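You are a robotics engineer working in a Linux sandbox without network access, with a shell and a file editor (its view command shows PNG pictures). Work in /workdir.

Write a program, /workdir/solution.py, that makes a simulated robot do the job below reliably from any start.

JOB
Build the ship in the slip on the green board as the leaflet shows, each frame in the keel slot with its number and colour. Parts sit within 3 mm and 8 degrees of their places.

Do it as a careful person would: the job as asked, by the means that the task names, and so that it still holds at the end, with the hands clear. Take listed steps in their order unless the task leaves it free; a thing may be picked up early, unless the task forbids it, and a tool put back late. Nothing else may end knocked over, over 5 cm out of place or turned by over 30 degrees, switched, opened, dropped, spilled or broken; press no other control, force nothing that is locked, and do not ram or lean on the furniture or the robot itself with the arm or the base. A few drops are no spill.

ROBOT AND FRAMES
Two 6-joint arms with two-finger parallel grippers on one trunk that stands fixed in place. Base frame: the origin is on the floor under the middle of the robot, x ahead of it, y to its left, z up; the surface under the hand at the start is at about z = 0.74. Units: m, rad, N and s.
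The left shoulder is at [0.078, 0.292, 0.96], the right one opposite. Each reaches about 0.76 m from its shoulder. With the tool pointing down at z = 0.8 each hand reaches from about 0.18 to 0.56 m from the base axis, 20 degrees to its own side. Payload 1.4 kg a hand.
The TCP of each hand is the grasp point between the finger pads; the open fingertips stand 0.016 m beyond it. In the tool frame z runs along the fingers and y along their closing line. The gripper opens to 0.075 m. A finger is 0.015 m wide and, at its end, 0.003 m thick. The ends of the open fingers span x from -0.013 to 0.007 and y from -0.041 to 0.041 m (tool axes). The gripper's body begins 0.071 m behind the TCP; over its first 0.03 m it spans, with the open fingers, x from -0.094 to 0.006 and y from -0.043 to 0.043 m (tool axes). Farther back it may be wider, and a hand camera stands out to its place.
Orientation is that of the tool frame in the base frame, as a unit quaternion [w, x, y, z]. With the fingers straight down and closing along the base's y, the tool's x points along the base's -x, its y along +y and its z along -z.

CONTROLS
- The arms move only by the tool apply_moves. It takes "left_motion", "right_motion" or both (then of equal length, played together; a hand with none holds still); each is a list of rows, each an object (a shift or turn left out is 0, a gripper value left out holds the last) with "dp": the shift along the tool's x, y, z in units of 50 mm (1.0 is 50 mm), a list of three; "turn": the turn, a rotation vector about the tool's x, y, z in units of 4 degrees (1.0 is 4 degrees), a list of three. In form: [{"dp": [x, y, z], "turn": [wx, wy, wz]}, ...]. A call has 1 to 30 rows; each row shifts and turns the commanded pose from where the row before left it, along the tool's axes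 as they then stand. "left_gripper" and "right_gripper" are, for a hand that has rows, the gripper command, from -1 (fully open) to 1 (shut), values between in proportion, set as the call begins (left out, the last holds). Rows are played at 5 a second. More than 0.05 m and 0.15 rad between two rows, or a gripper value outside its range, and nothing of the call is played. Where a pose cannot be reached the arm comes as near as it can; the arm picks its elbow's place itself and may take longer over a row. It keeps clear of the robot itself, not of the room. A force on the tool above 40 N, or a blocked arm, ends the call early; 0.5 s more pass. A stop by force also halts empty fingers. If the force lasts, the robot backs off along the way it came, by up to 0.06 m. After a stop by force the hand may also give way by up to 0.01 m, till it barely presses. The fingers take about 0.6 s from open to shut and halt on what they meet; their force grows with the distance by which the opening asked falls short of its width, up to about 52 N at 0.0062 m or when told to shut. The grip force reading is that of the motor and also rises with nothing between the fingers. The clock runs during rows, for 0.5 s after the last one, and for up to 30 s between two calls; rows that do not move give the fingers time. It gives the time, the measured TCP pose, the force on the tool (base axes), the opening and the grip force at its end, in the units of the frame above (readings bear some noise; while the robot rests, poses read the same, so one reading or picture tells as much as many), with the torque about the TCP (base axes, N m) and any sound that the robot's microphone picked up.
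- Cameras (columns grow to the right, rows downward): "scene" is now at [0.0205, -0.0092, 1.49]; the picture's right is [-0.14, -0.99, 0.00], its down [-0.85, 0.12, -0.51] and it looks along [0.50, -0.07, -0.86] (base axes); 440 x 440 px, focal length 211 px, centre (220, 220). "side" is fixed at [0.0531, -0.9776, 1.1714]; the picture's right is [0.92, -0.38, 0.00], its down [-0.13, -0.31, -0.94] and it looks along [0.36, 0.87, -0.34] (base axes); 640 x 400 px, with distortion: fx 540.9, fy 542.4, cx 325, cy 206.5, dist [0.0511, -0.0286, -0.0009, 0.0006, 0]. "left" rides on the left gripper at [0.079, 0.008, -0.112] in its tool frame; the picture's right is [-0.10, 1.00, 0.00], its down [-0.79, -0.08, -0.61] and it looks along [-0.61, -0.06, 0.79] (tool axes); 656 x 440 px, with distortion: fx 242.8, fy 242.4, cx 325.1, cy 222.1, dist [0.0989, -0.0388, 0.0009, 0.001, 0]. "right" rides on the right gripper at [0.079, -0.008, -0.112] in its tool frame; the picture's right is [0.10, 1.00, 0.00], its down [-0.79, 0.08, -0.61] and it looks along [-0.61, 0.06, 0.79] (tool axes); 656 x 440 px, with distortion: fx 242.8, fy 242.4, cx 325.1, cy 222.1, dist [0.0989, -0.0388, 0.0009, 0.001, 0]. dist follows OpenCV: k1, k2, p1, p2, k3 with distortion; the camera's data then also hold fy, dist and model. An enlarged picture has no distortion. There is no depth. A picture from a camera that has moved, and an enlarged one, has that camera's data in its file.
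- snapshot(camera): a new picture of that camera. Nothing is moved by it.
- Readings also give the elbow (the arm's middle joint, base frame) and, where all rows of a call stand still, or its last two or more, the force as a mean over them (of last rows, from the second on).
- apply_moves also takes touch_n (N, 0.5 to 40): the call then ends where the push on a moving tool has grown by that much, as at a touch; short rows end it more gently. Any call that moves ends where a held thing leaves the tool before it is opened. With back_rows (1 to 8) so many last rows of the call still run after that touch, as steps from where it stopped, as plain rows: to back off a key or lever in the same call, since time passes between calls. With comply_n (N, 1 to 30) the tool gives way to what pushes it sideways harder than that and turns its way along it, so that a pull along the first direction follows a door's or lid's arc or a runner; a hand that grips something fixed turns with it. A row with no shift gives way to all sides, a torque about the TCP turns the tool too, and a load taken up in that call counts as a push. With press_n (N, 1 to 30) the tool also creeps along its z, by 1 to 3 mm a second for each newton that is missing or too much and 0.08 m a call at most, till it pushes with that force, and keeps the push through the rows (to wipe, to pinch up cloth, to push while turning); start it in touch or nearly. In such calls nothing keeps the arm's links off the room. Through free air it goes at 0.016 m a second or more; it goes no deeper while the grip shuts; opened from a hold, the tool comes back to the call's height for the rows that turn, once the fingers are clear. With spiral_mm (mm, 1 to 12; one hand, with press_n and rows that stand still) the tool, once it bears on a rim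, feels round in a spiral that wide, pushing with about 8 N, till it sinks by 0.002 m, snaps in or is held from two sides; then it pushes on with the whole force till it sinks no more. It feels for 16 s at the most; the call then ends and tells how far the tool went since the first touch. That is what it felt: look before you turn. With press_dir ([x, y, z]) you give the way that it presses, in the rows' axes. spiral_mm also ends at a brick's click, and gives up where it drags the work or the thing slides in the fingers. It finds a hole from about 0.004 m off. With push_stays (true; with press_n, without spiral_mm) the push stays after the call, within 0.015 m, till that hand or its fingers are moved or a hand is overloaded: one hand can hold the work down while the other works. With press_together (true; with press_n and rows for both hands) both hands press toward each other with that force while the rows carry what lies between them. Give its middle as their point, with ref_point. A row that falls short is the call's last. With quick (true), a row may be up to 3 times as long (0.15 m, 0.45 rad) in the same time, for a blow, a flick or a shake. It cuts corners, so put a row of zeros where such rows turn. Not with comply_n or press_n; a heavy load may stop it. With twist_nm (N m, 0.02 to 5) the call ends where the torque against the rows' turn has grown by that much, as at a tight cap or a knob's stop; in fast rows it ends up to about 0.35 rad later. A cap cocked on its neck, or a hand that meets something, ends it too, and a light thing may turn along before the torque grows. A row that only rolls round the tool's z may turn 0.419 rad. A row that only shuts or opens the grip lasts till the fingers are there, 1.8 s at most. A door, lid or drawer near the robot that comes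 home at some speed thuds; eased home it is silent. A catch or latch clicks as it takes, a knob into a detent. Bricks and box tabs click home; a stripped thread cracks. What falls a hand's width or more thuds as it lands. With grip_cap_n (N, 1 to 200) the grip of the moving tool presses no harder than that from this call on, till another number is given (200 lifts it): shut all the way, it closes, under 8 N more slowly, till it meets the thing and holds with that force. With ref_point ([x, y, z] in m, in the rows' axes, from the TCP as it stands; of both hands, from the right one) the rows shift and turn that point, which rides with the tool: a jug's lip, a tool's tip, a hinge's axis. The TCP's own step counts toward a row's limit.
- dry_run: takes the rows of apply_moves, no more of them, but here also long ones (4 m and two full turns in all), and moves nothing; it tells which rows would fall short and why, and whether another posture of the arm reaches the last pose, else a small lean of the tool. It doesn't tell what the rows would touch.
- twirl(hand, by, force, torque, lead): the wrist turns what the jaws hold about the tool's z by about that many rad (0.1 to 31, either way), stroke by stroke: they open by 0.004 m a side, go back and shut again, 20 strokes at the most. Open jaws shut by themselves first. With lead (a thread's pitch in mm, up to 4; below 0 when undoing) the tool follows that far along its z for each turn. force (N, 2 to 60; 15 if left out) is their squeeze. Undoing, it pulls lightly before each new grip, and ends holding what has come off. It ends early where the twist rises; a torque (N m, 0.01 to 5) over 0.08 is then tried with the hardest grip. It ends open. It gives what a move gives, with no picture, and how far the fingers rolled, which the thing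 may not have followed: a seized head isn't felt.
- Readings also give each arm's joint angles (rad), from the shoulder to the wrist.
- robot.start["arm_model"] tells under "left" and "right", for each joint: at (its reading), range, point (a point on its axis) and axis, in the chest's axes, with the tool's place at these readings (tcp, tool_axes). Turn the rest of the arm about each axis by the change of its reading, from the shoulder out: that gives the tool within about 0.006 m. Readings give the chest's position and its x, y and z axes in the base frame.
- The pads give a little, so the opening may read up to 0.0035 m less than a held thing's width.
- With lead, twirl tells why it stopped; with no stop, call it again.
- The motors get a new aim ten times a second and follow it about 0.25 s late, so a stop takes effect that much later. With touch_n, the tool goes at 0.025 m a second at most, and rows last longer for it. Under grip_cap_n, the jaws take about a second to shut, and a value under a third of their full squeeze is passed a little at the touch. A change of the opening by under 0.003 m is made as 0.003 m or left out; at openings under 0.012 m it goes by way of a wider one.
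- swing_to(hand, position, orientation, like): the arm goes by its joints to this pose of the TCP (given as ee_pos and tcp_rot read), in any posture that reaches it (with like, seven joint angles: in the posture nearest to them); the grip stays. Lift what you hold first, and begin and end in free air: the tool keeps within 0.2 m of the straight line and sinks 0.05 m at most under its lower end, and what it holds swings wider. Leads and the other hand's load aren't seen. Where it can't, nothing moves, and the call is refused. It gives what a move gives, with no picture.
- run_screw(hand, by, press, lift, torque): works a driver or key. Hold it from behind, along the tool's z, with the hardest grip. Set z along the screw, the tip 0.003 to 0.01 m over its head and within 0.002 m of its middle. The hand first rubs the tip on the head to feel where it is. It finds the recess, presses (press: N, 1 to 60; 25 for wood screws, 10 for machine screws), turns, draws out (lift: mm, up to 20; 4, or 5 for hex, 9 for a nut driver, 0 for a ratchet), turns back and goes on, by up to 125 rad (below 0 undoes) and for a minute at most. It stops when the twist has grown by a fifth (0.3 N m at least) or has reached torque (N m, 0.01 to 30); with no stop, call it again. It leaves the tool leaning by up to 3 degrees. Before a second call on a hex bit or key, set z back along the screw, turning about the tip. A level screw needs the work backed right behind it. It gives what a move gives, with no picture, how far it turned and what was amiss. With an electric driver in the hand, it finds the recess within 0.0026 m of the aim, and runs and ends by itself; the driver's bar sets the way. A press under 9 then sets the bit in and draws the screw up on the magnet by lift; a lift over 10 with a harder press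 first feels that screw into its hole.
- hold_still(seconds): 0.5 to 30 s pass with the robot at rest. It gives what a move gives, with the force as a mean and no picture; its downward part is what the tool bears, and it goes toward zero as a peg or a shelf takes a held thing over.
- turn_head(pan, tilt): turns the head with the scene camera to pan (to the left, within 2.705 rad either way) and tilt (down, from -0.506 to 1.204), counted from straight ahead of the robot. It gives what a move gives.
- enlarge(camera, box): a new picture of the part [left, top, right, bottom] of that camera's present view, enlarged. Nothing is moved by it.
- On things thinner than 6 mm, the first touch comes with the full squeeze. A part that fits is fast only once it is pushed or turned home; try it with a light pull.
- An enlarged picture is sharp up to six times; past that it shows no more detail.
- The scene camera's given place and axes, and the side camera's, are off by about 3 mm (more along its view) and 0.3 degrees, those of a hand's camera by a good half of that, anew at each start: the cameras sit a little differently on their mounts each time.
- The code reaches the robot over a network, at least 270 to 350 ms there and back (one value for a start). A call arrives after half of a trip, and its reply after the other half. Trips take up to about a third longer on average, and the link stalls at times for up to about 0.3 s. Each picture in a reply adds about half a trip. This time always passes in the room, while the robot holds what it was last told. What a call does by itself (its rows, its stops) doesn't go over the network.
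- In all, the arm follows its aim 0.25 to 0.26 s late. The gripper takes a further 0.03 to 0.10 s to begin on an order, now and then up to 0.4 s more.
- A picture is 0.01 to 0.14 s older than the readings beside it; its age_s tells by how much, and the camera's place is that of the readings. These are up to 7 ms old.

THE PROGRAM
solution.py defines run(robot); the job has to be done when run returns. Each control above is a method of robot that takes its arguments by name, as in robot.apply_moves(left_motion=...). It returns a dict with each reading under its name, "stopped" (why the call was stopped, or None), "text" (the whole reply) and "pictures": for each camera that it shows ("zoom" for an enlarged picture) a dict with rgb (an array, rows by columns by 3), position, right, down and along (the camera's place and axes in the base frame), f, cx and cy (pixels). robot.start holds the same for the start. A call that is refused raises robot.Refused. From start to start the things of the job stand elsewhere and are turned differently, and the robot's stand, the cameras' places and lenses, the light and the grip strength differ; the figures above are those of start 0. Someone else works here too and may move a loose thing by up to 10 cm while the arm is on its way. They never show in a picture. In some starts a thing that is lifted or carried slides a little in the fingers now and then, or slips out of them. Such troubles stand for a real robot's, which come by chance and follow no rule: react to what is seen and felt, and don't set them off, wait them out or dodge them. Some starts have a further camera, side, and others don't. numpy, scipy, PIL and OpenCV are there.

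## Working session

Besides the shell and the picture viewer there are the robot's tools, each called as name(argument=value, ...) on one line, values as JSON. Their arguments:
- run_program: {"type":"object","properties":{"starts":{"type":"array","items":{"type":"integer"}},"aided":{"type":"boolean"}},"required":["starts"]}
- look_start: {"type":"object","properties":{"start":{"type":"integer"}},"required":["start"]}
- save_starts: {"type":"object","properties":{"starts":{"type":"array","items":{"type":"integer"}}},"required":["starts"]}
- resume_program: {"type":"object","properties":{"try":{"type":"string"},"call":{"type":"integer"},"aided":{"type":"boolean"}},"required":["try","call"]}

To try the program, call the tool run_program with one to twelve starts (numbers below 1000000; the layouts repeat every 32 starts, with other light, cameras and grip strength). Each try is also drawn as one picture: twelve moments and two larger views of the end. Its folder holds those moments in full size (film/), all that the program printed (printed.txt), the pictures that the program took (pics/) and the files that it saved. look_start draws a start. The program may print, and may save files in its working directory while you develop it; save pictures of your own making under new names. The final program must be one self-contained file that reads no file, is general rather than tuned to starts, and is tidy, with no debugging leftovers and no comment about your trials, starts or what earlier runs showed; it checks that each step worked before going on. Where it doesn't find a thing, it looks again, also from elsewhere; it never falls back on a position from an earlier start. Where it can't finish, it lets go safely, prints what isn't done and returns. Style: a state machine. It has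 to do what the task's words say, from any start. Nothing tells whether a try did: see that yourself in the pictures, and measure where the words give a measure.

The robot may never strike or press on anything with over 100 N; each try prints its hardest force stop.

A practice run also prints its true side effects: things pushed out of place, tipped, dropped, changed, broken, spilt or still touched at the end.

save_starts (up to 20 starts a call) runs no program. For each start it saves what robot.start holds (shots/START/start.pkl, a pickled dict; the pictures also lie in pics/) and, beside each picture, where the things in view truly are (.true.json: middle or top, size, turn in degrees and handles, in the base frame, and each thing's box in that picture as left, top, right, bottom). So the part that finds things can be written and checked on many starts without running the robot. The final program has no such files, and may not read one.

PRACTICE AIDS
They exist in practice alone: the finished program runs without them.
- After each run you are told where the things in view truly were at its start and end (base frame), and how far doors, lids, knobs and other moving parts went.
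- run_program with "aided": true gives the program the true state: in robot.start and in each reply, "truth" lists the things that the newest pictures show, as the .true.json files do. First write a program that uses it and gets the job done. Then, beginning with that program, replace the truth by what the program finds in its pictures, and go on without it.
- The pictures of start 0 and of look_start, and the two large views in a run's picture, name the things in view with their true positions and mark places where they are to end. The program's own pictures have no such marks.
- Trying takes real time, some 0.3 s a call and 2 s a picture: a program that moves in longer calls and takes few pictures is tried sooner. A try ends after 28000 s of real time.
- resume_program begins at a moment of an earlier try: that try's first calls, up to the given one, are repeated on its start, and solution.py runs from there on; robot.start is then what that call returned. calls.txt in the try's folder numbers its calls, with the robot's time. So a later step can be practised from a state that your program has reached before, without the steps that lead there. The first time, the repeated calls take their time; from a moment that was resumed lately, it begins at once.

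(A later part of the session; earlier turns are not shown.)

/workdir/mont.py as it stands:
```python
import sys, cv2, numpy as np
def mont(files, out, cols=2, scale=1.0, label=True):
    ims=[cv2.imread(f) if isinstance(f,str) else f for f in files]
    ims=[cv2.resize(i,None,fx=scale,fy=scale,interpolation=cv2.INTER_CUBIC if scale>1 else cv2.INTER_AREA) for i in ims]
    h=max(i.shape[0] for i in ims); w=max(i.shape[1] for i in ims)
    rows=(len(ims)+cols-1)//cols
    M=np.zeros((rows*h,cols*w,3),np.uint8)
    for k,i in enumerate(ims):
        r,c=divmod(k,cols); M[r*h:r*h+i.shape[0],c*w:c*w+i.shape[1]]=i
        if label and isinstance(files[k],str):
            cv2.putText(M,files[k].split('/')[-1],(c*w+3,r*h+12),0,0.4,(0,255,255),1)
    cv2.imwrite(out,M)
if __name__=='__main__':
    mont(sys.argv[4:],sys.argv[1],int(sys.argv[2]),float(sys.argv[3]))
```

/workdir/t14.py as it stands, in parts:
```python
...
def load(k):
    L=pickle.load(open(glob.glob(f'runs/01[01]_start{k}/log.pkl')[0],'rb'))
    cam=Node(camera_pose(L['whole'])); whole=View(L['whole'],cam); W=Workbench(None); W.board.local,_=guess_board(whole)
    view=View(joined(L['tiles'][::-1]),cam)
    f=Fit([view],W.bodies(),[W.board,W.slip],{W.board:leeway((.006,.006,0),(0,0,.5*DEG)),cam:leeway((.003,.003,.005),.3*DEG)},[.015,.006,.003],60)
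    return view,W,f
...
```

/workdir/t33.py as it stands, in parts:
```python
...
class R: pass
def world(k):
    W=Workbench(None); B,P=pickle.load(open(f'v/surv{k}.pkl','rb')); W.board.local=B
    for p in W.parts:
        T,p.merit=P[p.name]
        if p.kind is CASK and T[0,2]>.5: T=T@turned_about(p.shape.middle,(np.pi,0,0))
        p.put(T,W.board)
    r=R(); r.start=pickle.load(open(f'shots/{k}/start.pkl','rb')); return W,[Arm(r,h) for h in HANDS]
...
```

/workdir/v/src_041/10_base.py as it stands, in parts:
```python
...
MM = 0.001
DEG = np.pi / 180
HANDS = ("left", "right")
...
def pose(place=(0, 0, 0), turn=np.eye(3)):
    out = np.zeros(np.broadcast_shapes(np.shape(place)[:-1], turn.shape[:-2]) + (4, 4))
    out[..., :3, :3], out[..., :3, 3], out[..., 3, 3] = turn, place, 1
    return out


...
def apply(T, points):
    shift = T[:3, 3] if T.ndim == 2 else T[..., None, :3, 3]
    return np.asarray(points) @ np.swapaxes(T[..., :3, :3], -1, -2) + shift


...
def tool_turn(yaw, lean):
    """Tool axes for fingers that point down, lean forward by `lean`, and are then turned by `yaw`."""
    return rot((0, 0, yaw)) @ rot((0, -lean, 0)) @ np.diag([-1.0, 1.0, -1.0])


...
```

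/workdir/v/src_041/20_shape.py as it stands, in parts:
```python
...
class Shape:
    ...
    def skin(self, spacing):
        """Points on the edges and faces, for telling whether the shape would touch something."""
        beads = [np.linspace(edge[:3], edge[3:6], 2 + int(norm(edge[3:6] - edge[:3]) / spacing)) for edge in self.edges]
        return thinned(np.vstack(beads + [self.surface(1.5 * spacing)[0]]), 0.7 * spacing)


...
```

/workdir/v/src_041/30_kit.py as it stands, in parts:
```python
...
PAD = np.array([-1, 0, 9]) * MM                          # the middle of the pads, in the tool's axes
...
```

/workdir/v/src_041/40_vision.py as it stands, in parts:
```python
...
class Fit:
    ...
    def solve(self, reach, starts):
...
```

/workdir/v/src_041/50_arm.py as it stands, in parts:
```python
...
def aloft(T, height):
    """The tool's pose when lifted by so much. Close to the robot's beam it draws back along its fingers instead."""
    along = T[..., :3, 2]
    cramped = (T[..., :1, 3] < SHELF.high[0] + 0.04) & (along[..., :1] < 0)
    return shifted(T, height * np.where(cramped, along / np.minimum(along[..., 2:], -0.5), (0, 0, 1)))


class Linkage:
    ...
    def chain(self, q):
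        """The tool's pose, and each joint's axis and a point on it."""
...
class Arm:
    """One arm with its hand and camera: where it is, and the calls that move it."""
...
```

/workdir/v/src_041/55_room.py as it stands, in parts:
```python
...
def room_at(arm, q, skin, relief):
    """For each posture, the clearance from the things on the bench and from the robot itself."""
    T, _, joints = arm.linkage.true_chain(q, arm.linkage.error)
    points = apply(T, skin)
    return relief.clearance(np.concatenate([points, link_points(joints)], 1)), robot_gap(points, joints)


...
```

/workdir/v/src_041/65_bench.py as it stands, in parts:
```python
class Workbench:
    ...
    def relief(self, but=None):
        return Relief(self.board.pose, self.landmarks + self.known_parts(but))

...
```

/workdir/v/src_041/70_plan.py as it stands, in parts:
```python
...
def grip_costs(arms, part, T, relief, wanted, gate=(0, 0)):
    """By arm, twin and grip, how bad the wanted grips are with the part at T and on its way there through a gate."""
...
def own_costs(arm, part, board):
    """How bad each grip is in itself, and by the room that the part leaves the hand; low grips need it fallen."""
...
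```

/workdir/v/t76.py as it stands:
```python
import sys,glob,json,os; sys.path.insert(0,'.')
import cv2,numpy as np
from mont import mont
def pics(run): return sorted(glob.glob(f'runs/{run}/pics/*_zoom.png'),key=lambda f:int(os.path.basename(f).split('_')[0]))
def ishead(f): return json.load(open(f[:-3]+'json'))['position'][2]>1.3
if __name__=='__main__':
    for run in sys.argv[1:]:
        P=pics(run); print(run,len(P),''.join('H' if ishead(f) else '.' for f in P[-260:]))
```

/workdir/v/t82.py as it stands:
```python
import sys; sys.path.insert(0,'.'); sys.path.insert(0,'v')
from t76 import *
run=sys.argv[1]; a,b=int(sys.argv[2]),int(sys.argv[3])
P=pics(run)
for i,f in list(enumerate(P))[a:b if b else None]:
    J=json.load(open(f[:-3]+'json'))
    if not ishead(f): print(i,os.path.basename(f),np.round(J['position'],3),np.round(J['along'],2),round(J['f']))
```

```bash
cd /workdir; cat src/50_arm.py
```

```text
# ----------------------------------------------------------------------------- arms

def reading_pose(reply, hand):
    w, x, y, z = reply[hand + "_tcp_rot"]
    return pose(reply[hand + "_ee_pos"], Rotation.from_quat([x, y, z, w]).as_matrix())


def aloft(T, height):
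    """The tool's pose when lifted by so much. Close to the robot's beam it draws back along its fingers instead."""
    along = T[..., :3, 2]
    cramped = (T[..., :1, 3] < SHELF.high[0] + 0.04) & (along[..., :1] < 0)
    return shifted(T, height * np.where(cramped, along / np.minimum(along[..., 2:], -0.5), (0, 0, 1)))


class Linkage:
    """One arm's joints, and how its true pose differs from what the motors read.

    The difference is learnt from the pictures: an offset for each joint, a shift of the whole arm,
    a twist of the tool, and the sag of three joints.
    """
    JOINTS = [0, 1, 3, 4, 5, 6]
    LEAST_BEND = 0.4                        # keeps the elbow from straightening out
    DOUBT = np.r_[np.array([1, 1.5, 1.5, 4, 3, 4]) * DEG, [0.03] * 3, [0.003] * 3, [0.4 * DEG] * 3, 0.02, 0.04, 0.06]
    SCATTER = np.diag(np.r_[[0.001] * 3, [0.25 * DEG] * 3] ** 2)

    def __init__(self, start, hand):
        model = start["arm_model"][hand]
        chest = pose(start["chest position"], square_up(np.array(start["chest axes"]).T))
        self.zero = np.array(model["at"])[self.JOINTS]
        self.low, self.high = np.array(model["range"])[self.JOINTS].T
        self.low[2] = max(self.low[2], self.LEAST_BEND)
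        self.points = apply(chest, np.array(model["point"])[self.JOINTS])
        self.axes = unit(np.array(model["axis"])[self.JOINTS]) @ chest[:3, :3].T
        self.tool = chest @ pose(model["tcp"], square_up(np.array(model["tool_axes"]).T))
        self.cross = skew(self.axes)
        self.ease = 0.03 if hand == "left" else 0.017       # near full stretch, the right arm starts to shake sooner
        self.error, self.doubt = np.zeros(len(self.DOUBT)), np.diag(self.DOUBT ** 2)
        self.learn(self.zero, self.tool, np.diag([0.009 ** 2] * 3 + [1.0] * 3))

    def chain(self, q):
        """The tool's pose, and each joint's axis and a point on it."""
        angle = (q - self.zero)[..., None, None]
        turns = np.eye(3) + np.sin(angle) * self.cross + (1 - np.cos(angle)) * (self.cross @ self.cross)
        links = pose(self.points - (turns @ self.points[..., None])[..., 0], turns)
        frames = np.stack(list(itertools.accumulate(np.moveaxis(links, -3, 0), np.matmul)), -3)
        axes = (frames[..., :3, :3] @ self.axes[..., None])[..., 0]
        points = (frames[..., :3, :3] @ self.points[..., None])[..., 0] + frames[..., :3, 3]
        return frames[..., 5, :, :] @ self.tool, axes, points

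    def read_pose(self, q):
        return self.chain(q)[0]

    def true_chain(self, q, error):
        T, axes, points = self.chain(q)
        levers = (points[..., 5:, :] + T[..., None, :3, 3]) / 2 - points[..., 1:4, :]
        bent = q + error[..., :6]
        bent[..., 1:4] += error[..., 15:] * np.cross(axes[..., 1:4, :], levers)[..., 2]
        T, axes, points = self.chain(bent)
        return shifted(T, error[..., 6:9]) @ twist_pose(error[..., 9:15]), axes, points + error[..., None, 6:9]

    def true_pose(self, q):
        return self.true_chain(q, self.error)[0]

    def sensitivity(self, q):
        nudged = self.true_chain(q, self.error + 1e-5 * np.eye(len(self.error)))[0]
        return pose_twist(inv(self.true_pose(q)) @ nudged).T / 1e-5

    def pose_doubt(self, q):
        slope = self.sensitivity(q)
        return slope @ self.doubt @ slope.T + self.SCATTER

    def learn(self, q, seen, covariance):
        slope = self.sensitivity(q)
        gain = self.doubt @ slope.T @ inv(slope @ self.doubt @ slope.T + covariance + self.SCATTER)
        self.error = self.error + gain @ pose_twist(inv(self.true_pose(q)) @ seen)
        self.doubt = self.doubt - gain @ slope @ self.doubt + np.diag((0.004 * self.DOUBT) ** 2)

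    def seeds(self, goals):
        """Postures to start from, with the elbow up and the wrist unflipped."""
        way = goals[:, :3, 3] - 0.15 * goals[:, :3, 2] - 0.044 * goals[:, :3, 0] - self.points[0]
        q = np.tile([0, 0.4, 1.6, 0.9, np.pi / 2, 0], (len(goals), 1))
        q[:, 0] = np.arctan2(way[:, 1], way[:, 0]) * self.axes[0, 2]
        twist = inv(self.read_pose(q)) @ goals
        roll = np.arctan2(twist[:, 1, 0] - twist[:, 0, 1], twist[:, 0, 0] + twist[:, 1, 1])
        q[:, 5] = np.clip(roll * (self.axes[5] @ self.tool[:3, 2]), self.low[5], self.high[5])
        return q

    def solve(self, goals, seeds=None, true=True):
        """For a stack of tool poses, the joint readings that come nearest, and which of them get there."""
        q = self.seeds(goals) if seeds is None else np.array(np.broadcast_to(seeds, (len(goals), 6)))
        best, least, active = q.copy(), np.full(len(q), np.inf), np.arange(len(q))
        weight = np.array([1, 1, 1, 0.2, 0.2, 0.2])
        for step in range(30):
            T, axes, points = self.true_chain(q[active], self.error) if true else self.chain(q[active])
            miss = weight * np.c_[(goals[active] - T)[:, :3, 3], rot_vector((goals[active] @ inv(T))[:, :3, :3])]
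            size = norm(miss, axis=1)
            going, better = (size > 2e-5) & ((step < 6) | (size < 0.95 * least[active])), size < least[active]
            best[active[better]], least[active[better]] = q[active[better]], size[better]
            active, miss = active[going], miss[going]
            if not len(active):
                break
            slope = np.concatenate([np.cross(axes, T[:, None, :3, 3] - points), axes], 2)[going] * weight
            damping = (1e-5 + 0.1 * size[going, None, None] ** 2) * np.eye(6)
            for _ in range(3):              # each time without the joints that ran into their stops
                change = np.linalg.solve(slope @ slope.swapaxes(1, 2) + damping, slope @ miss[..., None])[..., 0]
                slope *= np.where(change < 0, q[active] > self.low, q[active] < self.high)[..., None]
            change /= np.maximum(1, 2 * np.abs(change).max(1, keepdims=True))
            q[active] = np.clip(q[active] + change, self.low, self.high)
        return best, least < 2e-4


class Arm:
    """One arm with its hand and camera: where it is, and the calls that move it."""
    FULL_OPENING = 0.075
    ROW_UNITS = np.repeat([0.05, 4 * DEG], 3)
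    ROW_GRAIN = np.repeat([0.0001, 0.01 * DEG], 3)          # the robot plays rows in whole multiples of these
    WIND_UP = np.array([1, 0, 0, 0, 1, 1]) * 0.6 * DEG      # takes up the slack in the joints that bear no weight
    CREEP = 0.0015                          # the length of a row in slow moves

    def __init__(self, robot, hand):
        self.robot, self.hand, self.side = robot, hand, 1 if hand == "left" else -1
        self.linkage = Linkage(robot.start, hand)
        self.tool = Node(pose())
        mount = inv(reading_pose(robot.start, hand)) @ camera_pose(robot.start["pictures"][hand])
        self.camera = Node(mount, self.tool)
        self.fingers = [Body(finger_shape(side), pose(), self.tool) for side in (1, -1)]
        self.finger_skins = [np.vstack([fine[fine[:, 2] > -0.01], finger.shape.skin(0.008)])
                             for finger in self.fingers for fine in [finger.shape.skin(0.003)]]
        self.palm_skin = palm_shape().skin(0.013)
        self.drift = pose()                 # what the last picture showed beyond the linkage's model
        self.fresh = True                   # no picture has been taken since the last long move
        self.lag = np.zeros(6)              # how far the soft joints trail the command as the hand comes down
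        self.command = None
        self.parked = self.calibrated = False
        self.read(robot.start)

    def read(self, reply):
        seed = np.array(reply[self.hand + "_joint angles"])[Linkage.JOINTS]
        self.q = self.linkage.solve(reading_pose(reply, self.hand)[None], seed, true=False)[0][0]
        self.width = reply[self.hand + "_grip_width"]
        self.tool.local = self.linkage.true_pose(self.q) @ self.drift
        for finger, side in zip(self.fingers, (1, -1)):
            finger.local = pose((0, side * self.width / 2, 0))

    def doubt(self):
        """The leeway of the tool's pose before a picture is fitted."""
        if self.fresh:
            return 1.3 * np.linalg.cholesky(self.linkage.pose_doubt(self.q))
        return leeway(0.0008, 0.25 * DEG)

    def trust(self, covariance):
        """Takes over the tool's pose as a picture has just shown it."""
        if self.fresh:
            self.linkage.learn(self.q, self.tool.local, covariance)
        self.drift, self.fresh = inv(self.linkage.true_pose(self.q)) @ self.tool.local, False

    def park_pose(self):
        return pose((0.14, self.side * 0.6, 0.99), tool_turn(self.side * 75 * DEG, 15 * DEG))

    def skin(self, width):
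        spread = [skin + (0, side * width / 2, 0) for skin, side in zip(self.finger_skins, (1, -1))]
        return np.vstack(spread + [self.palm_skin])

    def view(self, points=None):
        return zoomed(self.robot, self.hand, self.camera, points, 0.3)

    def swing(self, T):
        """Goes to a pose by the robot's own means, after which its command is known exactly."""
        x, y, z, w = Rotation.from_matrix(T[:3, :3]).as_quat()
        reply = self.robot.swing_to(hand=self.hand, position=T[:3, 3].tolist(), orientation=[w, x, y, z])
        self.command, self.drift, self.fresh = T, pose(), True
        self.read(reply)

    def play(self, joints, opening=None):
        """One row for each of the postures; with an opening, the fingers are set as the rows begin."""
        self.parked = False
        for first in range(0, len(joints), 30):
            rows, command = [], self.command
            for T in self.linkage.read_pose(joints[first:first + 30]):
                step = np.rint(pose_twist(inv(command) @ T) / self.ROW_GRAIN) * self.ROW_GRAIN
                command = command @ twist_pose(step)
                shift, turn = (step / self.ROW_UNITS).reshape(2, 3).tolist()
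                rows.append({"dp": shift, "turn": turn})
            call = {self.hand + "_motion": rows}
            if opening is not None:
                call[self.hand + "_gripper"] = float(1 - 2 * min(opening / self.FULL_OPENING, 1))
            reply = self.robot.apply_moves(**call)
            self.command = command
            self.read(reply)
            if reply["stopped"]:
                self.command = reading_pose(reply, self.hand)
                raise Trouble(f"the {self.hand} arm was stopped: {reply['stopped']}")

    def aim(self):
        return self.linkage.solve(self.command[None], self.q, true=False)[0][0]

    def follow(self, postures, pace=1.0, opening=None):
        """Goes through postures that lie close together, starting and ending gently."""
        postures = np.vstack([self.aim(), postures])
        poses = self.linkage.read_pose(postures)
        shift, turn = pose_gap(poses[:-1], poses[1:])
        way = np.r_[0, np.cumsum(np.maximum(shift / 0.042, turn / 0.12) + 1e-9)] / pace
        speeds = np.ones(int(way[-1]) + 3)
        speeds[[0, -2, -1]] = 0.45, 0.55, 0.2
        marks = np.cumsum(speeds) / speeds.sum() * way[-1]
        self.play(np.stack([np.interp(marks, way, joint) for joint in postures.T], 1), opening)

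    def aimed_pose(self):
        return self.linkage.true_pose(self.aim() - self.lag) @ self.drift

    def postures(self, poses, seeds=None, tolerance=0.008):
        """The joint readings for poses of the tool, which have to be within reach."""
        q = self.linkage.solve(poses, seeds)[0]
        shift, turn = pose_gap(self.linkage.true_pose(q), poses)
        if np.maximum(shift, 0.1 * turn).max() > tolerance:
            raise Trouble(f"the {self.hand} arm cannot reach that far")
        return q

    def line(self, start, end, step, tolerance=0.008):
        """Commands for a straight move in steps of about that length, which ends gently."""
        shift, turn = pose_gap(start, end)
        speeds = np.r_[np.ones(1 + int(max(shift, 0.2 * turn) / step)), 0.5]
        poses = blend(start, end, np.cumsum(speeds) / speeds.sum())
        return self.postures(poses @ inv(self.drift), self.q, tolerance) + self.lag

    def glide(self, T, step):
        self.play(self.line(self.aimed_pose(), T, step))

    def eased(self):
        """Commands that take off the load with which the hand leans on whatever it touches."""
        return self.line(self.aimed_pose(), self.tool.pose, self.CREEP, np.inf)

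    def lift(self, height):
        self.play(np.vstack([self.eased(), self.line(self.tool.pose, aloft(self.tool.pose, height), 0.008, np.inf)]))

    def descend(self, top, T):
        """Comes slowly down from one pose to another, always in the same way, so that the joints trail alike."""
        start = self.tool.pose
        rise = top[2, 3] - start[2, 3]
        corner = aloft(start, rise) if rise > 0 else aloft(top, -rise)
        up = np.vstack([self.eased(), self.line(start, corner, 0.006), self.line(corner, top, 0.006)])
        down = self.line(top, T, self.CREEP)
        wound = np.r_[np.linspace(0, 1, len(up)) ** 3, np.maximum(1 - np.arange(1, len(down) + 1) / min(len(down), 8), 0)]
        self.play(np.vstack([up, down]) + wound[:, None] * self.WIND_UP)

    def lower(self, T):
        """Comes down to a pose in free air, and learns how far the joints trail."""
        self.descend(aloft(T, 0.012), T)
        trail = self.aim() - self.q - self.lag
        if np.abs(trail).max() < 1.5 * DEG:
            self.lag += 0.3 * trail

    def travel(self, path, pace, opening=None):
        """A long move, after which nothing that the last picture showed holds any more."""
        self.drift, self.fresh = pose(), True
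        self.follow(path[1:] + self.lag, pace, opening)

    def inward(self):
        """The level direction from the tool to the shoulder. An upward force bends the arm the other way."""
        return unit((self.linkage.points[0] - self.tool.pose[:3, 3]) * (1, 1, 0))

    def set_fingers(self, opening):
        self.play(np.tile(self.aim(), (4, 1)), opening)
```

```bash
cd /workdir; sed -n '/^class Kind/,$p;/^Kind/,$p' src/30_kit.py | awk '!seen[NR]++' | uniq | head -210
```

```text
Kind = namedtuple("Kind", "spots widths lean turns ends gates caught play falls catches stands", defaults=[{}, (), ()])
ALL_ROUND, HOME = dict.fromkeys(range(0, 360, 15), 15), (-2, -2)
KEEL = Kind([(0, y, 49) for y in (0, -15, 15, -45, 45)], {90: 5, 270: 5}, (5, 20), 1, (-128, 128),
            [(19, 32), (6, 19), (3, 5), HOME], 8, (0.2, 0.4, 0.2, 0.05, 1, 0.05),
            {(0, 90): 9.6, (0, -90): 9.6}, [(0, y, z) for z in (67.5, 69.5, 71.5) for y in (-15, 15)], [KEEL_STAND])
DECK_WAY = [(12.5, 21), (3.5, 12.5), (1.5, 3), HOME], 6, (0.3, 0.4, 0.3, 0.1, 1, 0.2)
AFT_DECK = Kind([(0, -39, 16.5)], ALL_ROUND, (10, 13), 1, (-64, 56), *DECK_WAY)
FORE_DECK = Kind([(0, -7, 16.5)], ALL_ROUND, (10, 13), 1, (-60, 60), *DECK_WAY)
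BOX_WAY = [(12.5, 12.5), (3.5, 3.5), HOME], 6, (0.3, 0.3, 0.3, 0.3, 0.3, 1)
HOUSE = Kind([(0, 0, 23)], {0: 50, 90: 34}, (10, 20), 2, (0, 0), *BOX_WAY, {(86, 0): 34, (0, 86): 50}, [(0, 0, 20)])
GRATING = Kind([(0, 0, 20)], {0: 30}, (5, 20), 4, (0, 0), *BOX_WAY, {(90, 0): 30}, [(0, 0, 16)])
PEG_WAY = [(8.5, 8.5), (0, 0), HOME], 2.5, (0.4, 0.4, 0.3, 1, 1, 0)
CASK = Kind([(0, 0, 16.5)], {0: 14}, (10, 20), 24, (0, 0), *PEG_WAY, {(90, 0): 14}, [(0, 0, z) for z in (11, 13, 15)])
CAPSTAN = Kind([(0, 0, 17)], {0: 17}, (10, 20), 24, (0, 0), *PEG_WAY, {(90, 0): 17}, [(0, 0, 17)])
MAST = Kind([(0, 0, 116)], {0: 5}, (10, 20), 24, (0, 0), [(19.5, 19.5), (10.5, 10.5), HOME], 11, (0.3, 0.3, 0.3, 1, 1, 0),
            {(87.2, 0): 5}, [(0, 0, 114)], MAST_STANDS)
LEANS, LOW_LEANS = np.arange(-42, 61, 7), (-32, -26, -12, 0, 15, 30, 34, 37, 40, 43, 48)
PAD = np.array([-1, 0, 9]) * MM                          # the middle of the pads, in the tool's axes
FINGERTIP = finger_shape(1).points * (1, 0, 1)
SHELF = shelf_shape()

def frame_kind(number):
    w = FRAME_WIDTH[number] / 2
    spots = [(side * x, 0, 40) for x in (14, 17, 20, 23) for side in (-1, 1) if x < w - 4]
    horns = [(side * (w - 1.7), 0, z) for z in (52.5, 54.5, 56.5) for side in (-1, 1)]
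    return Kind(spots, {0: 5, 180: 5}, (25, 20), 1, (0, 0), [(50, 50), (34, 34), (17, 17), HOME], 16,
                (0.3, 0.3, 0.3, 1, 1, 3), {(90, 0): 3.4, (-90, 0): 3.4}, horns, RACKS)

class Part(Body):
    """A part of the kit. It is to end at `seat` on its `host`."""

    def __init__(self, name, kind, shape, host, seat):
        super().__init__(shape, pose())
        self.name, self.kind, self.host = name, kind, host
        self.seat = pose(np.array(seat) * MM)
        self.seated, self.failures = False, 0
        self.astray = False                 # it was dropped or moved, and may lie anyhow on top of other things
        self.merit = 0                      # how well the pictures bear out where it is thought to be
        self.unsearched = []                # areas of the board where a hand's camera is still to look for it
        self.tried = []                     # poses of the tool in which it has been reached for
        self.skin = shape.skin(0.006)
        if kind is MAST:                    # a thin pole would pass between the points of a hand's skin
            self.hull = Shape().lathe([(0, 0), (12, 0), (12, 141), (0, 141)], SPAR).done()
        self.surface, self.faces = shape.surface(norm(shape.high - shape.low) / 28)
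        self.round, self.long, self.is_frame = kind.turns > 4, any(kind.ends), kind.stands is RACKS
        self.stubby = self.round and not kind.stands
        self.size = norm((shape.high - shape.low)[:2])
        self.falls = np.array([(0, 0, 0)] + [(*fall, 0) for fall in kind.falls]) * DEG
        self.rests = self.resting(self.falls)
        self.spins = pose(turn=rot(np.outer(np.arange(kind.turns) * 2 * np.pi / kind.turns, (0, 0, 1))))
        grips, self.widths, self.dislikes, self.grip_rests = map(np.array, zip(*self.standing_grips(), *self.low_grips()))
        self.grips = self.spins[:, None] @ grips        # for each grip, all the twins that the part's symmetry gives

    def resting(self, turns):
        """Poses on a level floor, for the part turned by so much."""
        tipped, shape = rot(turns), self.shape
        lowest = (shape.points @ tipped[:, 2].T).min(0)
        return pose(-(tipped @ shape.middle) * (1, 1, 0) - np.outer(lowest, (0, 0, 1)), tipped)

    def standing_grips(self):
        """Yields the grips for the upright part: the tool's pose, the width, how bad it is, and the rest it is for."""
        spots, (best, span) = np.array(self.kind.spots) * MM, self.kind.lean
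        for spot, (yaw, width), lean in itertools.product(spots, self.kind.widths.items(), LEANS):
            dislike = ((lean - best) / span) ** 2 + 3 * (lean > 52) + norm(spot - spots[0]) / 0.03
            yield pose(spot, tool_turn(yaw * DEG, lean * DEG)) @ pose(-PAD), width * MM, dislike, 0

    def low_grips(self):
        """The same for the part on a side: the fingers close along the axis of its fall, with their tips low."""
        catches = np.reshape(self.kind.catches, (-1, 3)) * MM
        for rest, (fall, width) in enumerate(self.kind.falls.items(), 1):
            yaws = np.arctan2(fall[1], fall[0]) + np.array([-0.5, 0.5]) * np.pi
            for catch, yaw, lean, lift in itertools.product(catches, yaws, LOW_LEANS, (0, 0.0015)):
                turn = tool_turn(yaw, lean * DEG)
                tips = FINGERTIP @ turn.T
                tip = np.r_[tips[tips[:, 2] < tips[:, 2].min() + 0.0005, :2].mean(0), tips[:, 2].min()]
                x, y, z = apply(self.rests[rest], catch)
                grip = inv(self.rests[rest]) @ pose((x, y, max(z - 0.006, 0.0013) + lift) - tip, turn)
                yield grip, width * MM, 5 + 1500 * (catch[2] - catches[0, 2]) + 4500 * lift, rest

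    @property
    def found(self):
        return bool(self.merit > 0)

    @property
    def middle(self):
        return apply(self.pose, self.shape.middle)

    @property
    def final_pose(self):
        return (self.host.final_pose if isinstance(self.host, Part) else self.host.pose) @ self.seat

    @property
    def rest(self):
        """Which of its rests the part is nearest to; 0 is upright."""
        return np.argmax((self.rests[:, None] @ self.spins)[..., 2, :3].dot(self.pose[2, :3]).max(1))

    def twin(self, T, like):
        """Of the poses in which the part looks as it does at T, the one that is turned most like another."""
        yaw, step = yaw_of(inv(T) @ like), 2 * np.pi / self.kind.turns
        return T @ flat_pose(0, 0, 0, yaw if self.round else step * np.rint(yaw / step))

    def leeway(self, shift, turn, pivot, axes=np.eye(3)):
        """Like the plain leeway, but without the spin of a round part, which no picture shows."""
        return leeway(shift, turn, pivot, axes) * np.r_[1, 1, 1, 1, 1, not self.round][:, None]

    def slippage(self, scale):
        """How the held part may have moved between the pads.

        A frame that is held by its faces shows only its edge, which tells little: it is just let sink and swivel.
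        """
        hand = inv(self.local)
        shift, turn = np.array([0.6, 0.25, 0.6]) * MM * scale, np.array([0.4, 1 + self.long, 0.6]) * DEG * scale
        if self.is_frame and abs(hand[1, 1]) > 0.9:
            shift, turn = shift * 0.7 / scale, turn / (scale ** 0.7, 1, scale ** 0.7)
        sinking = np.r_[0.0005 * (scale - 1) * self.pose[2, :3], 0, 0, 0]
        return np.c_[self.leeway(shift, turn, apply(hand, PAD), hand[:3, :3]), sinking]

    def play(self):
        play = np.array(self.kind.play)
        return leeway(play[:3] * MM, play[3:] * DEG)

    def ends(self, grips):
        """The leading and the trailing end for each grip: the end on the camera's side leads."""
        ends = np.outer(self.kind.ends, (0, MM, 0))
        return np.where(grips[..., 1:2, :1] < 0, ends, ends[::-1])

def kit(slip):
    """All parts, in the leaflet's order."""
    keel = Part("keel", KEEL, keel_shape(), slip, (0, 0, GROOVE_FLOOR))
    frames = [Part(f"frame {n}", frame_kind(n), frame_shape(n), keel, (0, slot_y(n), 15.7)) for n in BANDS]
    aft = Part("aft deck", AFT_DECK, aft_deck_shape(), keel, (0, 79, DECK_LEVEL))
    fore = Part("fore deck", FORE_DECK, fore_deck_shape(), keel, (0, -75, DECK_LEVEL))
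    return [keel, *frames, aft, fore,
            Part("deckhouse", HOUSE, house_shape(), aft, (0, 7, DECK_TOP)),
            Part("grating", GRATING, grating_shape(), fore, (0, 29, DECK_TOP)),
            Part("far cask", CASK, cask_shape(), aft, (25, -53, DECK_TOP)),
            Part("near cask", CASK, cask_shape(), aft, (-25, -53, DECK_TOP)),
            Part("capstan", CAPSTAN, capstan_shape(), fore, (0, -37, DECK_TOP)),
            Part("aft mast", MAST, mast_shape(), aft, (0, -39, DECK_TOP)),
            Part("fore mast", MAST, mast_shape(), fore, (0, -7, DECK_TOP))]
```

```bash
cd /workdir; python3 v/t82.py 041_start114 0 75; python3 - <<'EOF'
import sys; sys.path.insert(0,'.'); sys.path.insert(0,'v')
from t76 import *
P=pics('041_start114')
print(''.join('H' if ishead(f) else '.' for f in P))
EOF
head -60 runs/041_start114/calls.txt | cut -c1-120 | tr '\n' ';'
```

```text
5 016_zoom.png [0.211 0.128 1.065] [ 0.68 -0.06 -0.73] 232
6 018_zoom.png [0.267 0.252 1.026] [ 0.39 -0.57 -0.72] 232
7 021_zoom.png [ 0.237 -0.058  1.003] [ 0.74  0.41 -0.54] 232
8 024_zoom.png [0.503 0.207 0.944] [ 0.37 -0.77 -0.52] 821
9 025_zoom.png [0.503 0.207 0.944] [ 0.37 -0.77 -0.52] 232
10 029_zoom.png [ 0.212 -0.166  1.066] [ 0.68  0.07 -0.73] 232
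11 032_zoom.png [ 0.268 -0.287  1.024] [ 0.4   0.55 -0.74] 232
12 034_zoom.png [0.246 0.023 0.998] [ 0.72 -0.45 -0.54] 232
13 038_zoom.png [ 0.437 -0.306  0.869] [ 0.82  0.53 -0.22] 821
14 039_zoom.png [ 0.437 -0.306  0.869] [ 0.82  0.53 -0.22] 232
15 042_zoom.png [ 0.392 -0.217  0.985] [-0.35  0.5  -0.79] 821
16 043_zoom.png [ 0.392 -0.217  0.985] [-0.35  0.5  -0.79] 232
17 049_zoom.png [0.47 0.11 0.86] [ 0.81 -0.45 -0.38] 825
18 050_zoom.png [0.47 0.11 0.86] [ 0.81 -0.45 -0.38] 232
19 053_zoom.png [0.469 0.107 0.836] [ 0.81 -0.44 -0.38] 822
20 058_zoom.png [0.468 0.111 0.861] [ 0.81 -0.43 -0.39] 822
21 061_zoom.png [0.237 0.112 0.854] [ 0.77 -0.52 -0.38] 821
22 062_zoom.png [0.237 0.112 0.854] [ 0.77 -0.52 -0.38] 232
23 064_zoom.png [0.236 0.112 0.841] [ 0.77 -0.52 -0.37] 821
24 067_zoom.png [0.235 0.112 0.841] [ 0.76 -0.52 -0.38] 821
25 070_zoom.png [0.235 0.114 0.834] [ 0.76 -0.52 -0.38] 821
26 074_zoom.png [0.233 0.117 0.854] [ 0.76 -0.52 -0.38] 821
27 077_zoom.png [0.389 0.102 0.897] [-0.07 -0.96 -0.27] 432
28 078_zoom.png [0.389 0.102 0.897] [-0.07 -0.96 -0.27] 232
29 080_zoom.png [0.389 0.099 0.849] [-0.07 -0.96 -0.27] 378
30 084_zoom.png [0.387 0.101 0.877] [-0.07 -0.96 -0.29] 378
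32 087_zoom.png [0.528 0.103 0.89 ] [-0.06 -0.97 -0.23] 379
34 090_zoom.png [0.528 0.103 0.89 ] [-0.06 -0.97 -0.23] 232
35 092_zoom.png [0.529 0.103 0.88 ] [-0.07 -0.97 -0.23] 377
37 096_zoom.png [0.528 0.102 0.88 ] [-0.07 -0.97 -0.23] 378
39 099_zoom.png [0.528 0.102 0.877] [-0.06 -0.97 -0.23] 378
41 103_zoom.png [0.528 0.103 0.883] [-0.06 -0.97 -0.22] 379
43 106_zoom.png [0.528 0.102 0.871] [-0.06 -0.97 -0.22] 379
45 109_zoom.png [0.529 0.097 0.864] [-0.07 -0.97 -0.25] 379
47 113_zoom.png [0.528 0.096 0.863] [-0.07 -0.96 -0.26] 378
49 116_zoom.png [0.528 0.097 0.863] [-0.06 -0.96 -0.26] 378
51 119_zoom.png [0.528 0.098 0.862] [-0.06 -0.96 -0.26] 380
53 125_zoom.png [0.528 0.098 0.912] [-0.06 -0.97 -0.25] 439
54 127_zoom.png [0.262 0.327 0.878] [ 0.96 -0.08 -0.28] 825
55 128_zoom.png [0.262 0.327 0.878] [ 0.96 -0.08 -0.28] 232
56 131_zoom.png [0.261 0.328 0.84 ] [ 0.96 -0.07 -0.27] 821
57 135_zoom.png [0.259 0.328 0.872] [ 0.96 -0.07 -0.28] 821
58 138_zoom.png [0.362 0.094 0.931] [ 0.96 -0.09 -0.26] 577
59 139_zoom.png [0.362 0.094 0.931] [ 0.96 -0.09 -0.26] 232
60 141_zoom.png [0.359 0.092 0.921] [ 0.96 -0.09 -0.26] 611
61 143_zoom.png [0.36  0.092 0.921] [ 0.96 -0.08 -0.26] 608
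62 146_zoom.png [0.36  0.093 0.904] [ 0.96 -0.08 -0.26] 692
63 148_zoom.png [0.36  0.094 0.886] [ 0.96 -0.08 -0.26] 780
64 150_zoom.png [0.359 0.093 0.868] [ 0.96 -0.09 -0.26] 822
65 155_zoom.png [0.358 0.095 0.901] [ 0.96 -0.08 -0.27] 821
66 157_zoom.png [0.41  0.284 0.894] [ 0.92 -0.07 -0.38] 821
67 158_zoom.png [0.41  0.284 0.894] [ 0.92 -0.07 -0.38] 232
68 160_zoom.png [0.409 0.282 0.853] [ 0.92 -0.07 -0.39] 821
69 164_zoom.png [0.407 0.282 0.883] [ 0.92 -0.07 -0.4 ] 821
70 166_zoom.png [0.37  0.062 0.946] [ 0.92 -0.09 -0.38] 558
71 167_zoom.png [0.37  0.062 0.946] [ 0.92 -0.09 -0.38] 232
72 169_zoom.png [0.369 0.063 0.935] [ 0.92 -0.09 -0.38] 602
73 172_zoom.png [0.368 0.064 0.933] [ 0.92 -0.09 -0.39] 613
74 174_zoom.png [0.369 0.064 0.919] [ 0.92 -0.09 -0.39] 661
HHHHH..........................H.H..H.H.H.H.H.H.H.H.H............................................................................................................................HHHH....H.H..H.H.H.H.H.H.H.H.H.H.H.....H.H..H.H.H.H.H................................
1 3.5 s swing_to;2 5.2 s apply_moves;3 6.8 s swing_to;4 8.5 s apply_moves;5 10.0 s turn_head;6 10.3 s enlarge;7 11.9 s turn_head;8 12.3 s enlarge;9 12.8 s enlarge;10 13.4 s enlarge;11 13.9 s enlarge;12 34.4 s apply_moves;13 34.7 s enlarge;14 38.6 s apply_moves;15 38.9 s enlarge;16 43.4 s apply_moves;17 43.8 s enlarge;18 48.7 s apply_moves;19 49.0 s enlarge;20 49.6 s enlarge;21 56.9 s apply_moves;22 60.8 s apply_moves;23 61.2 s enlarge;24 65.0 s apply_moves;25 65.3 s enlarge;26 69.8 s apply_moves;27 70.2 s enlarge;28 75.7 s apply_moves;29 76.0 s enlarge;30 76.5 s enlarge;31 83.6 s apply_moves;32 84.0 s enlarge;33 84.5 s enlarge;34 95.2 s apply_moves;35 96.3 s apply_moves;36 102.0 s apply_moves;37 102.4 s enlarge;38 103.0 s enlarge;39 108.9 s apply_moves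;40 109.2 s enlarge;41 114.4 s apply_moves;42 116.5 s apply_moves;43 119.3 s apply_moves;44 119.7 s enlarge;45 124.6 s apply_moves;46 125.0 s enlarge;47 125.5 s enlarge;48 130.9 s apply_moves;49 131.2 s enlarge;50 135.9 s apply_moves;51 136.2 s enlarge;52 138.9 s apply_moves;53 139.3 s enlarge;54 141.1 s apply_moves;55 143.0 s apply_moves;56 145.3 s apply_moves;57 145.6 s enlarge;58 151.2 s apply_moves;59 151.5 s enlarge;60 152.1 s enlarge;
```

View /workdir/runs/041_start114/film.png

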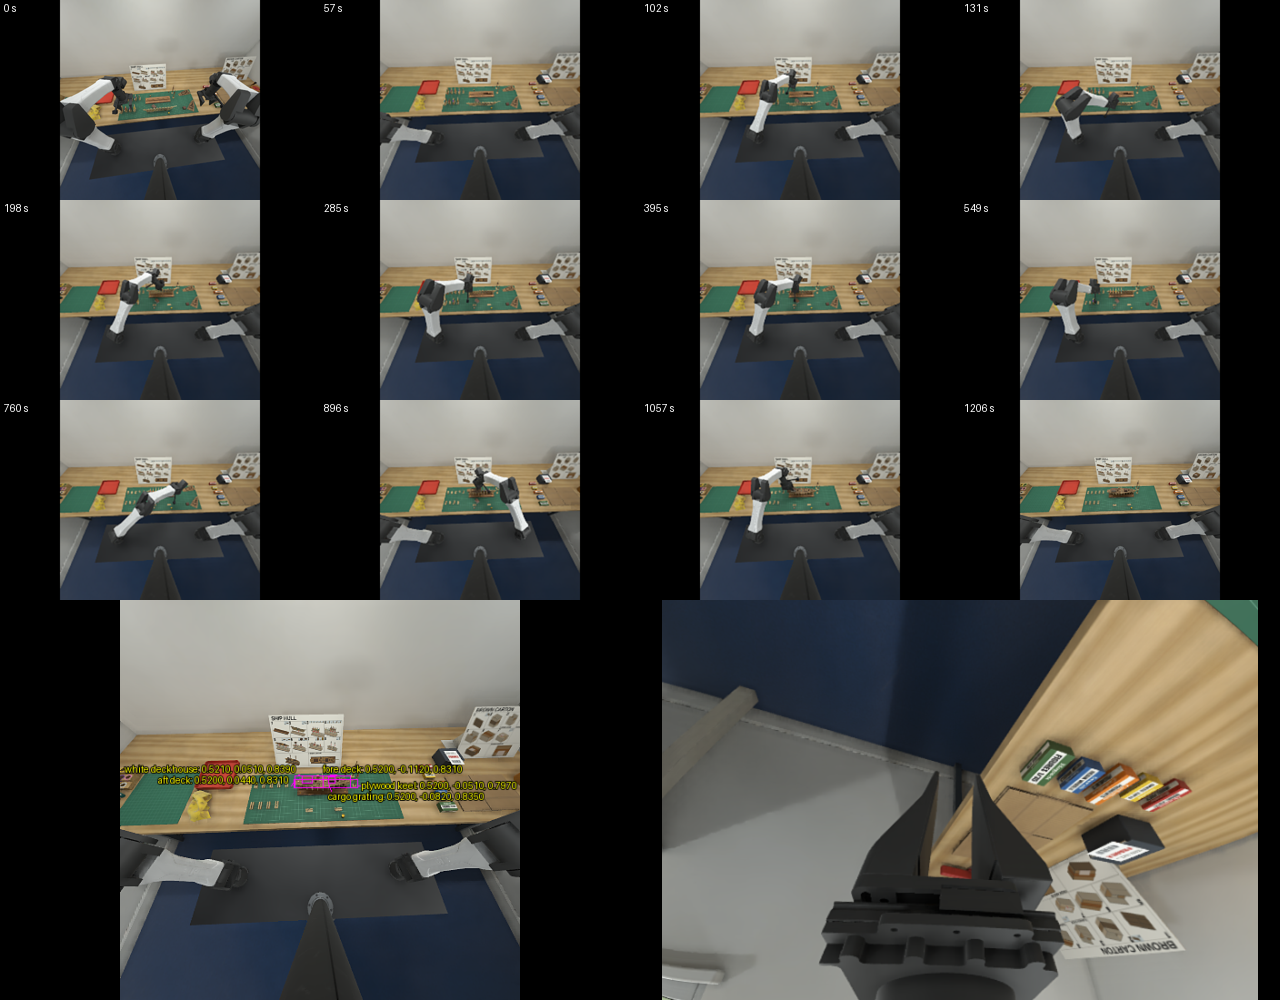

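save_starts(starts=[114,112,103,119])

```text
shots/114: start.pkl, pics/000_scene.true.json, pics/000_right.true.json, pics/000_left.true.json, pics/000_side.true.json
shots/112: start.pkl, pics/000_scene.true.json, pics/000_right.true.json, pics/000_left.true.json, pics/000_side.true.json
shots/103: start.pkl, pics/000_scene.true.json, pics/000_right.true.json, pics/000_left.true.json, pics/000_side.true.json
shots/119: start.pkl, pics/000_scene.true.json, pics/000_right.true.json, pics/000_left.true.json, pics/000_side.true.json
```

```bash
cd /workdir; cat > v/t83.py <<'EOF'
import sys; sys.path.insert(0,'.')
from t33 import *
import glob
W,_=world(18)
p=W.parts[15]; print(p.name,p.pose[:3,3],p.pose[:3,2])
rel=W.relief(but=p)
for k in sorted(int(f.split('/')[1]) for f in glob.glob('shots/*/start.pkl'))[-14:]:
    r=R(); r.start=pickle.load(open(f'shots/{k}/start.pkl','rb')); arms=[Arm(r,h) for h in HANDS]
    own=own_costs(arms[0],p,W.board.pose)
    c=own+grip_costs(arms,p,p.pose,rel,own<np.inf)
    l=arms[1].linkage
    i=np.unravel_index(np.argmin(c),c.shape)
    T=p.pose@p.grips[i[1],i[2]]
    q=l.solve(T[None])[0]; J=l.chain(q)[2]
    print(k,c.min((1,2)),(c<np.inf).sum(),'L1 L2',norm(l.points[2]-l.points[1]),norm(l.points[3]-l.points[2]),'stretch',norm(J[0,3]-J[0,1]),q[0,2],l.error[6:9]/MM, l.low[2])
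EOF
OMP_NUM_THREADS=1 python3 v/t83.py
```

```text
near cask [ 0.62 -0.19  0.74] [-0.  0.  1.]
22 [  inf 13.88] 2 L1 L2 0.2639801507689545 0.25227037083256526 stretch 0.5051693908795144 0.6555237692987214 [-0. -0.  0.] 0.4
23 [  inf 13.92] 2 L1 L2 0.26397632469598475 0.25230180340219527 stretch 0.5052051504754296 0.6551447524690167 [-0.  0. -0.] 0.4
24 [ inf 13.9] 2 L1 L2 0.26399897727074617 0.25218241413706866 stretch 0.5052013779359739 0.6534075586245472 [-0. -0. -0.] 0.4
25 [  inf 13.85] 2 L1 L2 0.2640365315633425 0.2522381018006597 stretch 0.5051452578300601 0.6563887695059915 [-0. -0.  0.] 0.4
26 [  inf 14.03] 2 L1 L2 0.2639671570479933 0.2522580821301867 stretch 0.5053371813254138 0.6519225690720706 [0. 0. 0.] 0.4
27 [  inf 13.84] 2 L1 L2 0.26401450717716246 0.2522590137140791 stretch 0.505128627840905 0.6563377498241868 [0. 0. 0.] 0.4
28 [  inf 14.16] 2 L1 L2 0.2640209650766393 0.25224640730840947 stretch 0.5054735579829166 0.6497847838482821 [ 0. -0.  0.] 0.4
29 [  inf 14.06] 2 L1 L2 0.26399174229509526 0.2522580226672682 stretch 0.5053588487136321 0.6519289623489316 [0. 0. 0.] 0.4
30 [inf 14.] 2 L1 L2 0.2640265138201085 0.2522629976829737 stretch 0.505304714904796 0.6534396222223621 [ 0. -0.  0.] 0.4
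31 [  inf 14.08] 2 L1 L2 0.2639715893803725 0.2522104874901121 stretch 0.5053852671551822 0.6504122027884154 [ 0. -0.  0.] 0.4
103 [  inf 13.84] 2 L1 L2 0.26398496169289637 0.252274334802413 stretch 0.5051327660865363 0.6564690088312001 [0. 0. 0.] 0.4
112 [  inf 14.01] 2 L1 L2 0.2640173479148671 0.2522380819781184 stretch 0.5053376499840883 0.6520079876174694 [ 0. -0. -0.] 0.4
114 [  inf 13.92] 2 L1 L2 0.2639844692401429 0.25226939965045303 stretch 0.5052044552187624 0.6550335311777467 [ 0.  0. -0.] 0.4
119 [  inf 13.74] 2 L1 L2 0.26401365494989076 0.2522495193256074 stretch 0.5050220521703157 0.6583115729900206 [-0. -0.  0.] 0.4
```

```bash
cd /workdir; cat > v/t84.py <<'EOF'
import sys; sys.path.insert(0,'.')
from t33 import *
np.set_printoptions(linewidth=250,precision=0,suppress=True)
W,arms=world(18)
p=W.parts[15]; print(p.name,p.pose[:3,3]/MM,W.board.pose[:3,3]/MM)
rel=W.relief(but=p); arm=arms[1]; l=arm.linkage
leans=np.arange(25,76,5); yaws=np.arange(-60,61,10)
S=[];C=[];C2=[]
for lean in leans:
    T=np.array([pose(apply(p.pose,(0,0,0.0165)),tool_turn(y*DEG,lean*DEG))@pose(-PAD) for y in yaws])
    q,ok=l.solve(T); J=l.chain(q)[2]; st=norm(J[:,3]-J[:,1],axis=1)
    room,gap=room_at(arm,q,arm.skin(0.024),rel)
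    q2,ok2=l.solve(aloft(T,0.04),q); J=l.chain(q2)[2]; st2=norm(J[:,3]-J[:,1],axis=1)
    print(lean,' '.join(f'{s*1000:3.0f}{"" if o else "x"}/{s2*1000:3.0f}:{r:2d}' for s,s2,o,r in zip(st,st2,ok,room)))
print(yaws)
for b in (0.4,0.3,0.2,0.1): 
    J=l.chain(np.array([[0,0.4,b,0,1,0.]]))[2]; print(b,norm(J[0,3]-J[0,1])*1000)
EOF
OMP_NUM_THREADS=1 python3 v/t84.py; grep -n "def palm_shape" -A16 src/30_kit.py; grep -n "def finger_shape" -A14 src/30_kit.py;  grep -n "def cask_shape" -A8 src/30_kit.py; grep -n "def capstan_shape" -A8 src/30_kit.py; grep -n "def mast_shape" -A8 src/30_kit.py; grep -n "def shelf_shape" -A8 src/30_kit.py
```

```text
near cask [ 625. -186.  745.] [518. -35. 745.]
25 515x/515:-1 515x/515:-1 515x/515:-1 509/514:-1 502/507:-1 496/502:-1 493/498:-1 492/497:-1 493/498:-1 495/501:-1 500/505:-1 507/512:-1 515x/515:-1
30 515x/515:-1 515x/515:-1 505/510:-1 493/498:-1 484/489:-1 477/482:-1 472/477:-1 470/475:-1 471/476:-1 475/480:-1 481/486:-1 490/495:-1 502/507:-1
35 515x/515:-1 510/515:-1 493/498:-1 478/483:-1 466/471:-1 457/462:-1 452/456:-1 449/454:-1 451/455:-1 455/460:-1 463/468:-1 474/479:-1 488/493:-1
40 515x/515:-1 502/506:-1 481/485:-1 463/467:-1 449/453:-1 438/442:-1 432/436:-1 429/433:-1 431/434:-1 436/440:-1 446/449:-1 459/463:-1 476/480:-1
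45 515x/515:-1 495/498:-1 470/473:-1 449/452:-1 433/436:-1 421/424:-1 413/416:-1 410/413:-1 412/415:-1 418/421:-1 429/432:-1 444/447:-1 464/467:-1
50 515x/515:-1 487/490:-1 459/462:-1 436/438:-1 418/420:-1 404/406:-1 396/398:-1 393/394:-1 395/396:-1 401/403:-1 413/415:-1 430/432:-1 452/455:-1
55 515x/515:-1 481/483:-1 449/451:-1 424/425:-1 404/404:-1 389/390:-1 381/381:-1 377/377:-1 379/379:-1 386/387:-1 399/400:-1 417/418:-1 441/443:-1
60 515x/515:-1 474/475:-1 440/440:-1 412/412:-1 392/391:-1 377/375:-1 367/366:-1 364/362:-1 366/364:-1 373/372:-1 387/386:-1 406/406:-1 431/432:-1
65 514x/515:-1 468/468:-1 431/430:-1 403/401:-1 382/379:-1 366/363:-1 356/353:-1 353/349:-1 355/351:-1 363/359:-1 377/374:-1 396/394:-1 422/421:-1
70 514x/515:-1 462/460:-1 423/421:-1 395/391:-1 374/369:-1 358/353:-1 348/342:-1 344/338:-1 347/340:-1 355/349:-1 369/364:-1 389/385:-1 415/412:-1
75 513x/514:-1 455/452:-1 417/412:-1 390/384:-1 369/362:-1 353/345:-1 343/335:-1 339/331:-1 342/333:-1 350/342:-1 364/357:-1 384/377:-1 409/404:-1
[-60 -50 -40 -30 -20 -10   0  10  20  30  40  50  60]
0.4 514.5801668393892
0.3 515.9967012609892
0.2 516.124182277411
0.1 514.9622907556166
151:def palm_shape():
152-    """The gripper behind its fingers, with the camera on its rod, in the tool's axes."""
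153-    shape = Shape().box((-94, 6), (-48, 48), (-86, -62), STEEL).box((-96, -72), (-14, 14), (-108, -86), STEEL)
154-    shape.lathe([(0, -195), (30, -195), (30, -86), (0, -86)], STEEL, (-44, 0), 10)
155-    return shape.box((-15, 68), (-10, 10), (-126, -118), STEEL).box((66, 100), (-21, 21), (-138, -104), STEEL).done()
156-
157-
158-def shelf_shape():
159-    """The beam that carries the robot's arms, in the base frame."""
160-    return Shape().box((-140, 164), (-437, 437), (818, 860), RUBBER).done()
161-
162-
163-# How each kind of part is handled, in mm and degrees.
164-#   spots    points in the part where the pads may close on it
165-#   widths   the part's width between the pads, for each direction of the tool in which it may be taken
166-#   lean     the tool's best lean, and how far from it the part is still handled well
167-#   turns    how many turns about its z leave the part looking the same
143:def finger_shape(side):
144-    """A finger in the tool's axes, with the hand shut; it lies on the `side` (1 or -1) of the closing line."""
145-    sections = [(15.8, -4.5, 6, 0, 1.4), (13.5, -7, 6.5, 0, 2.05), (-2, -17, 6.5, 0, 4.8), (-11.5, -25, 6.5, 0, 6.45),
146-                (-20, -33, 6.5, 1, 10), (-40, -62, 6.5, 2.3, 18.4), (-48, -90, 6.5, 2.8, 22), (-62, -90, 6.5, 3, 26)]
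147-    rings = [[(x, side * y, z) for x, y in ((x0, y0), (x1, y0), (x1, y1), (x0, y1))] for z, x0, x1, y0, y1 in sections]
148-    return Shape().loft(rings, STEEL).done()
149-
150-
151-def palm_shape():
152-    """The gripper behind its fingers, with the camera on its rod, in the tool's axes."""
153-    shape = Shape().box((-94, 6), (-48, 48), (-86, -62), STEEL).box((-96, -72), (-14, 14), (-108, -86), STEEL)
154-    shape.lathe([(0, -195), (30, -195), (30, -86), (0, -86)], STEEL, (-44, 0), 10)
155-    return shape.box((-15, 68), (-10, 10), (-126, -118), STEEL).box((66, 100), (-21, 21), (-138, -104), STEEL).done()
156-
157-
126:def cask_shape():
127-    lower = [(0, 0), (5.68, 0), (6.22, 1), (6.7, 5.05), (6.8, 6.25)]
128-    profile = lower + [(7.23, 10)] + [(r, 20 - z) for r, z in lower[::-1]]
129-    return Shape().lathe(profile, [SPAR] * 3 + [HOOP, SPAR, SPAR, HOOP, SPAR, SPAR, BEECH]).done()
130-
131-
132-def capstan_shape():
133-    profile = [(0, 0), (7.4, 0), (8.33, 1), (8.33, 5.7), (6.74, 9), (6.16, 14.9), (8.57, 17), (8.57, 19.85), (0, 22)]
134-    return Shape(shiny=True).lathe(profile, [DULL_BRASS] * 7 + [BRASS]).done()
132:def capstan_shape():
133-    profile = [(0, 0), (7.4, 0), (8.33, 1), (8.33, 5.7), (6.74, 9), (6.16, 14.9), (8.57, 17), (8.57, 19.85), (0, 22)]
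134-    return Shape(shiny=True).lathe(profile, [DULL_BRASS] * 7 + [BRASS]).done()
135-
136-
137-def mast_shape():
138-    profile = [(0, 0), (2.94, 0), (3.87, 1.5), (4, 95.4), (9.08, 98.8), (9.08, 100.8), (2.69, 100.8), (2.11, 137.8),
139-               (2.77, 139.2), (1.96, 141), (0, 141)]
140-    return Shape().lathe(profile, [SPAR] * 3 + [WALNUT] * 3 + [SPAR] * 4).done()
137:def mast_shape():
138-    profile = [(0, 0), (2.94, 0), (3.87, 1.5), (4, 95.4), (9.08, 98.8), (9.08, 100.8), (2.69, 100.8), (2.11, 137.8),
139-               (2.77, 139.2), (1.96, 141), (0, 141)]
140-    return Shape().lathe(profile, [SPAR] * 3 + [WALNUT] * 3 + [SPAR] * 4).done()
141-
142-
143-def finger_shape(side):
144-    """A finger in the tool's axes, with the hand shut; it lies on the `side` (1 or -1) of the closing line."""
145-    sections = [(15.8, -4.5, 6, 0, 1.4), (13.5, -7, 6.5, 0, 2.05), (-2, -17, 6.5, 0, 4.8), (-11.5, -25, 6.5, 0, 6.45),
158:def shelf_shape():
159-    """The beam that carries the robot's arms, in the base frame."""
160-    return Shape().box((-140, 164), (-437, 437), (818, 860), RUBBER).done()
161-
162-
163-# How each kind of part is handled, in mm and degrees.
164-#   spots    points in the part where the pads may close on it
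165-#   widths   the part's width between the pads, for each direction of the tool in which it may be taken
166-#   lean     the tool's best lean, and how far from it the part is still handled well
```

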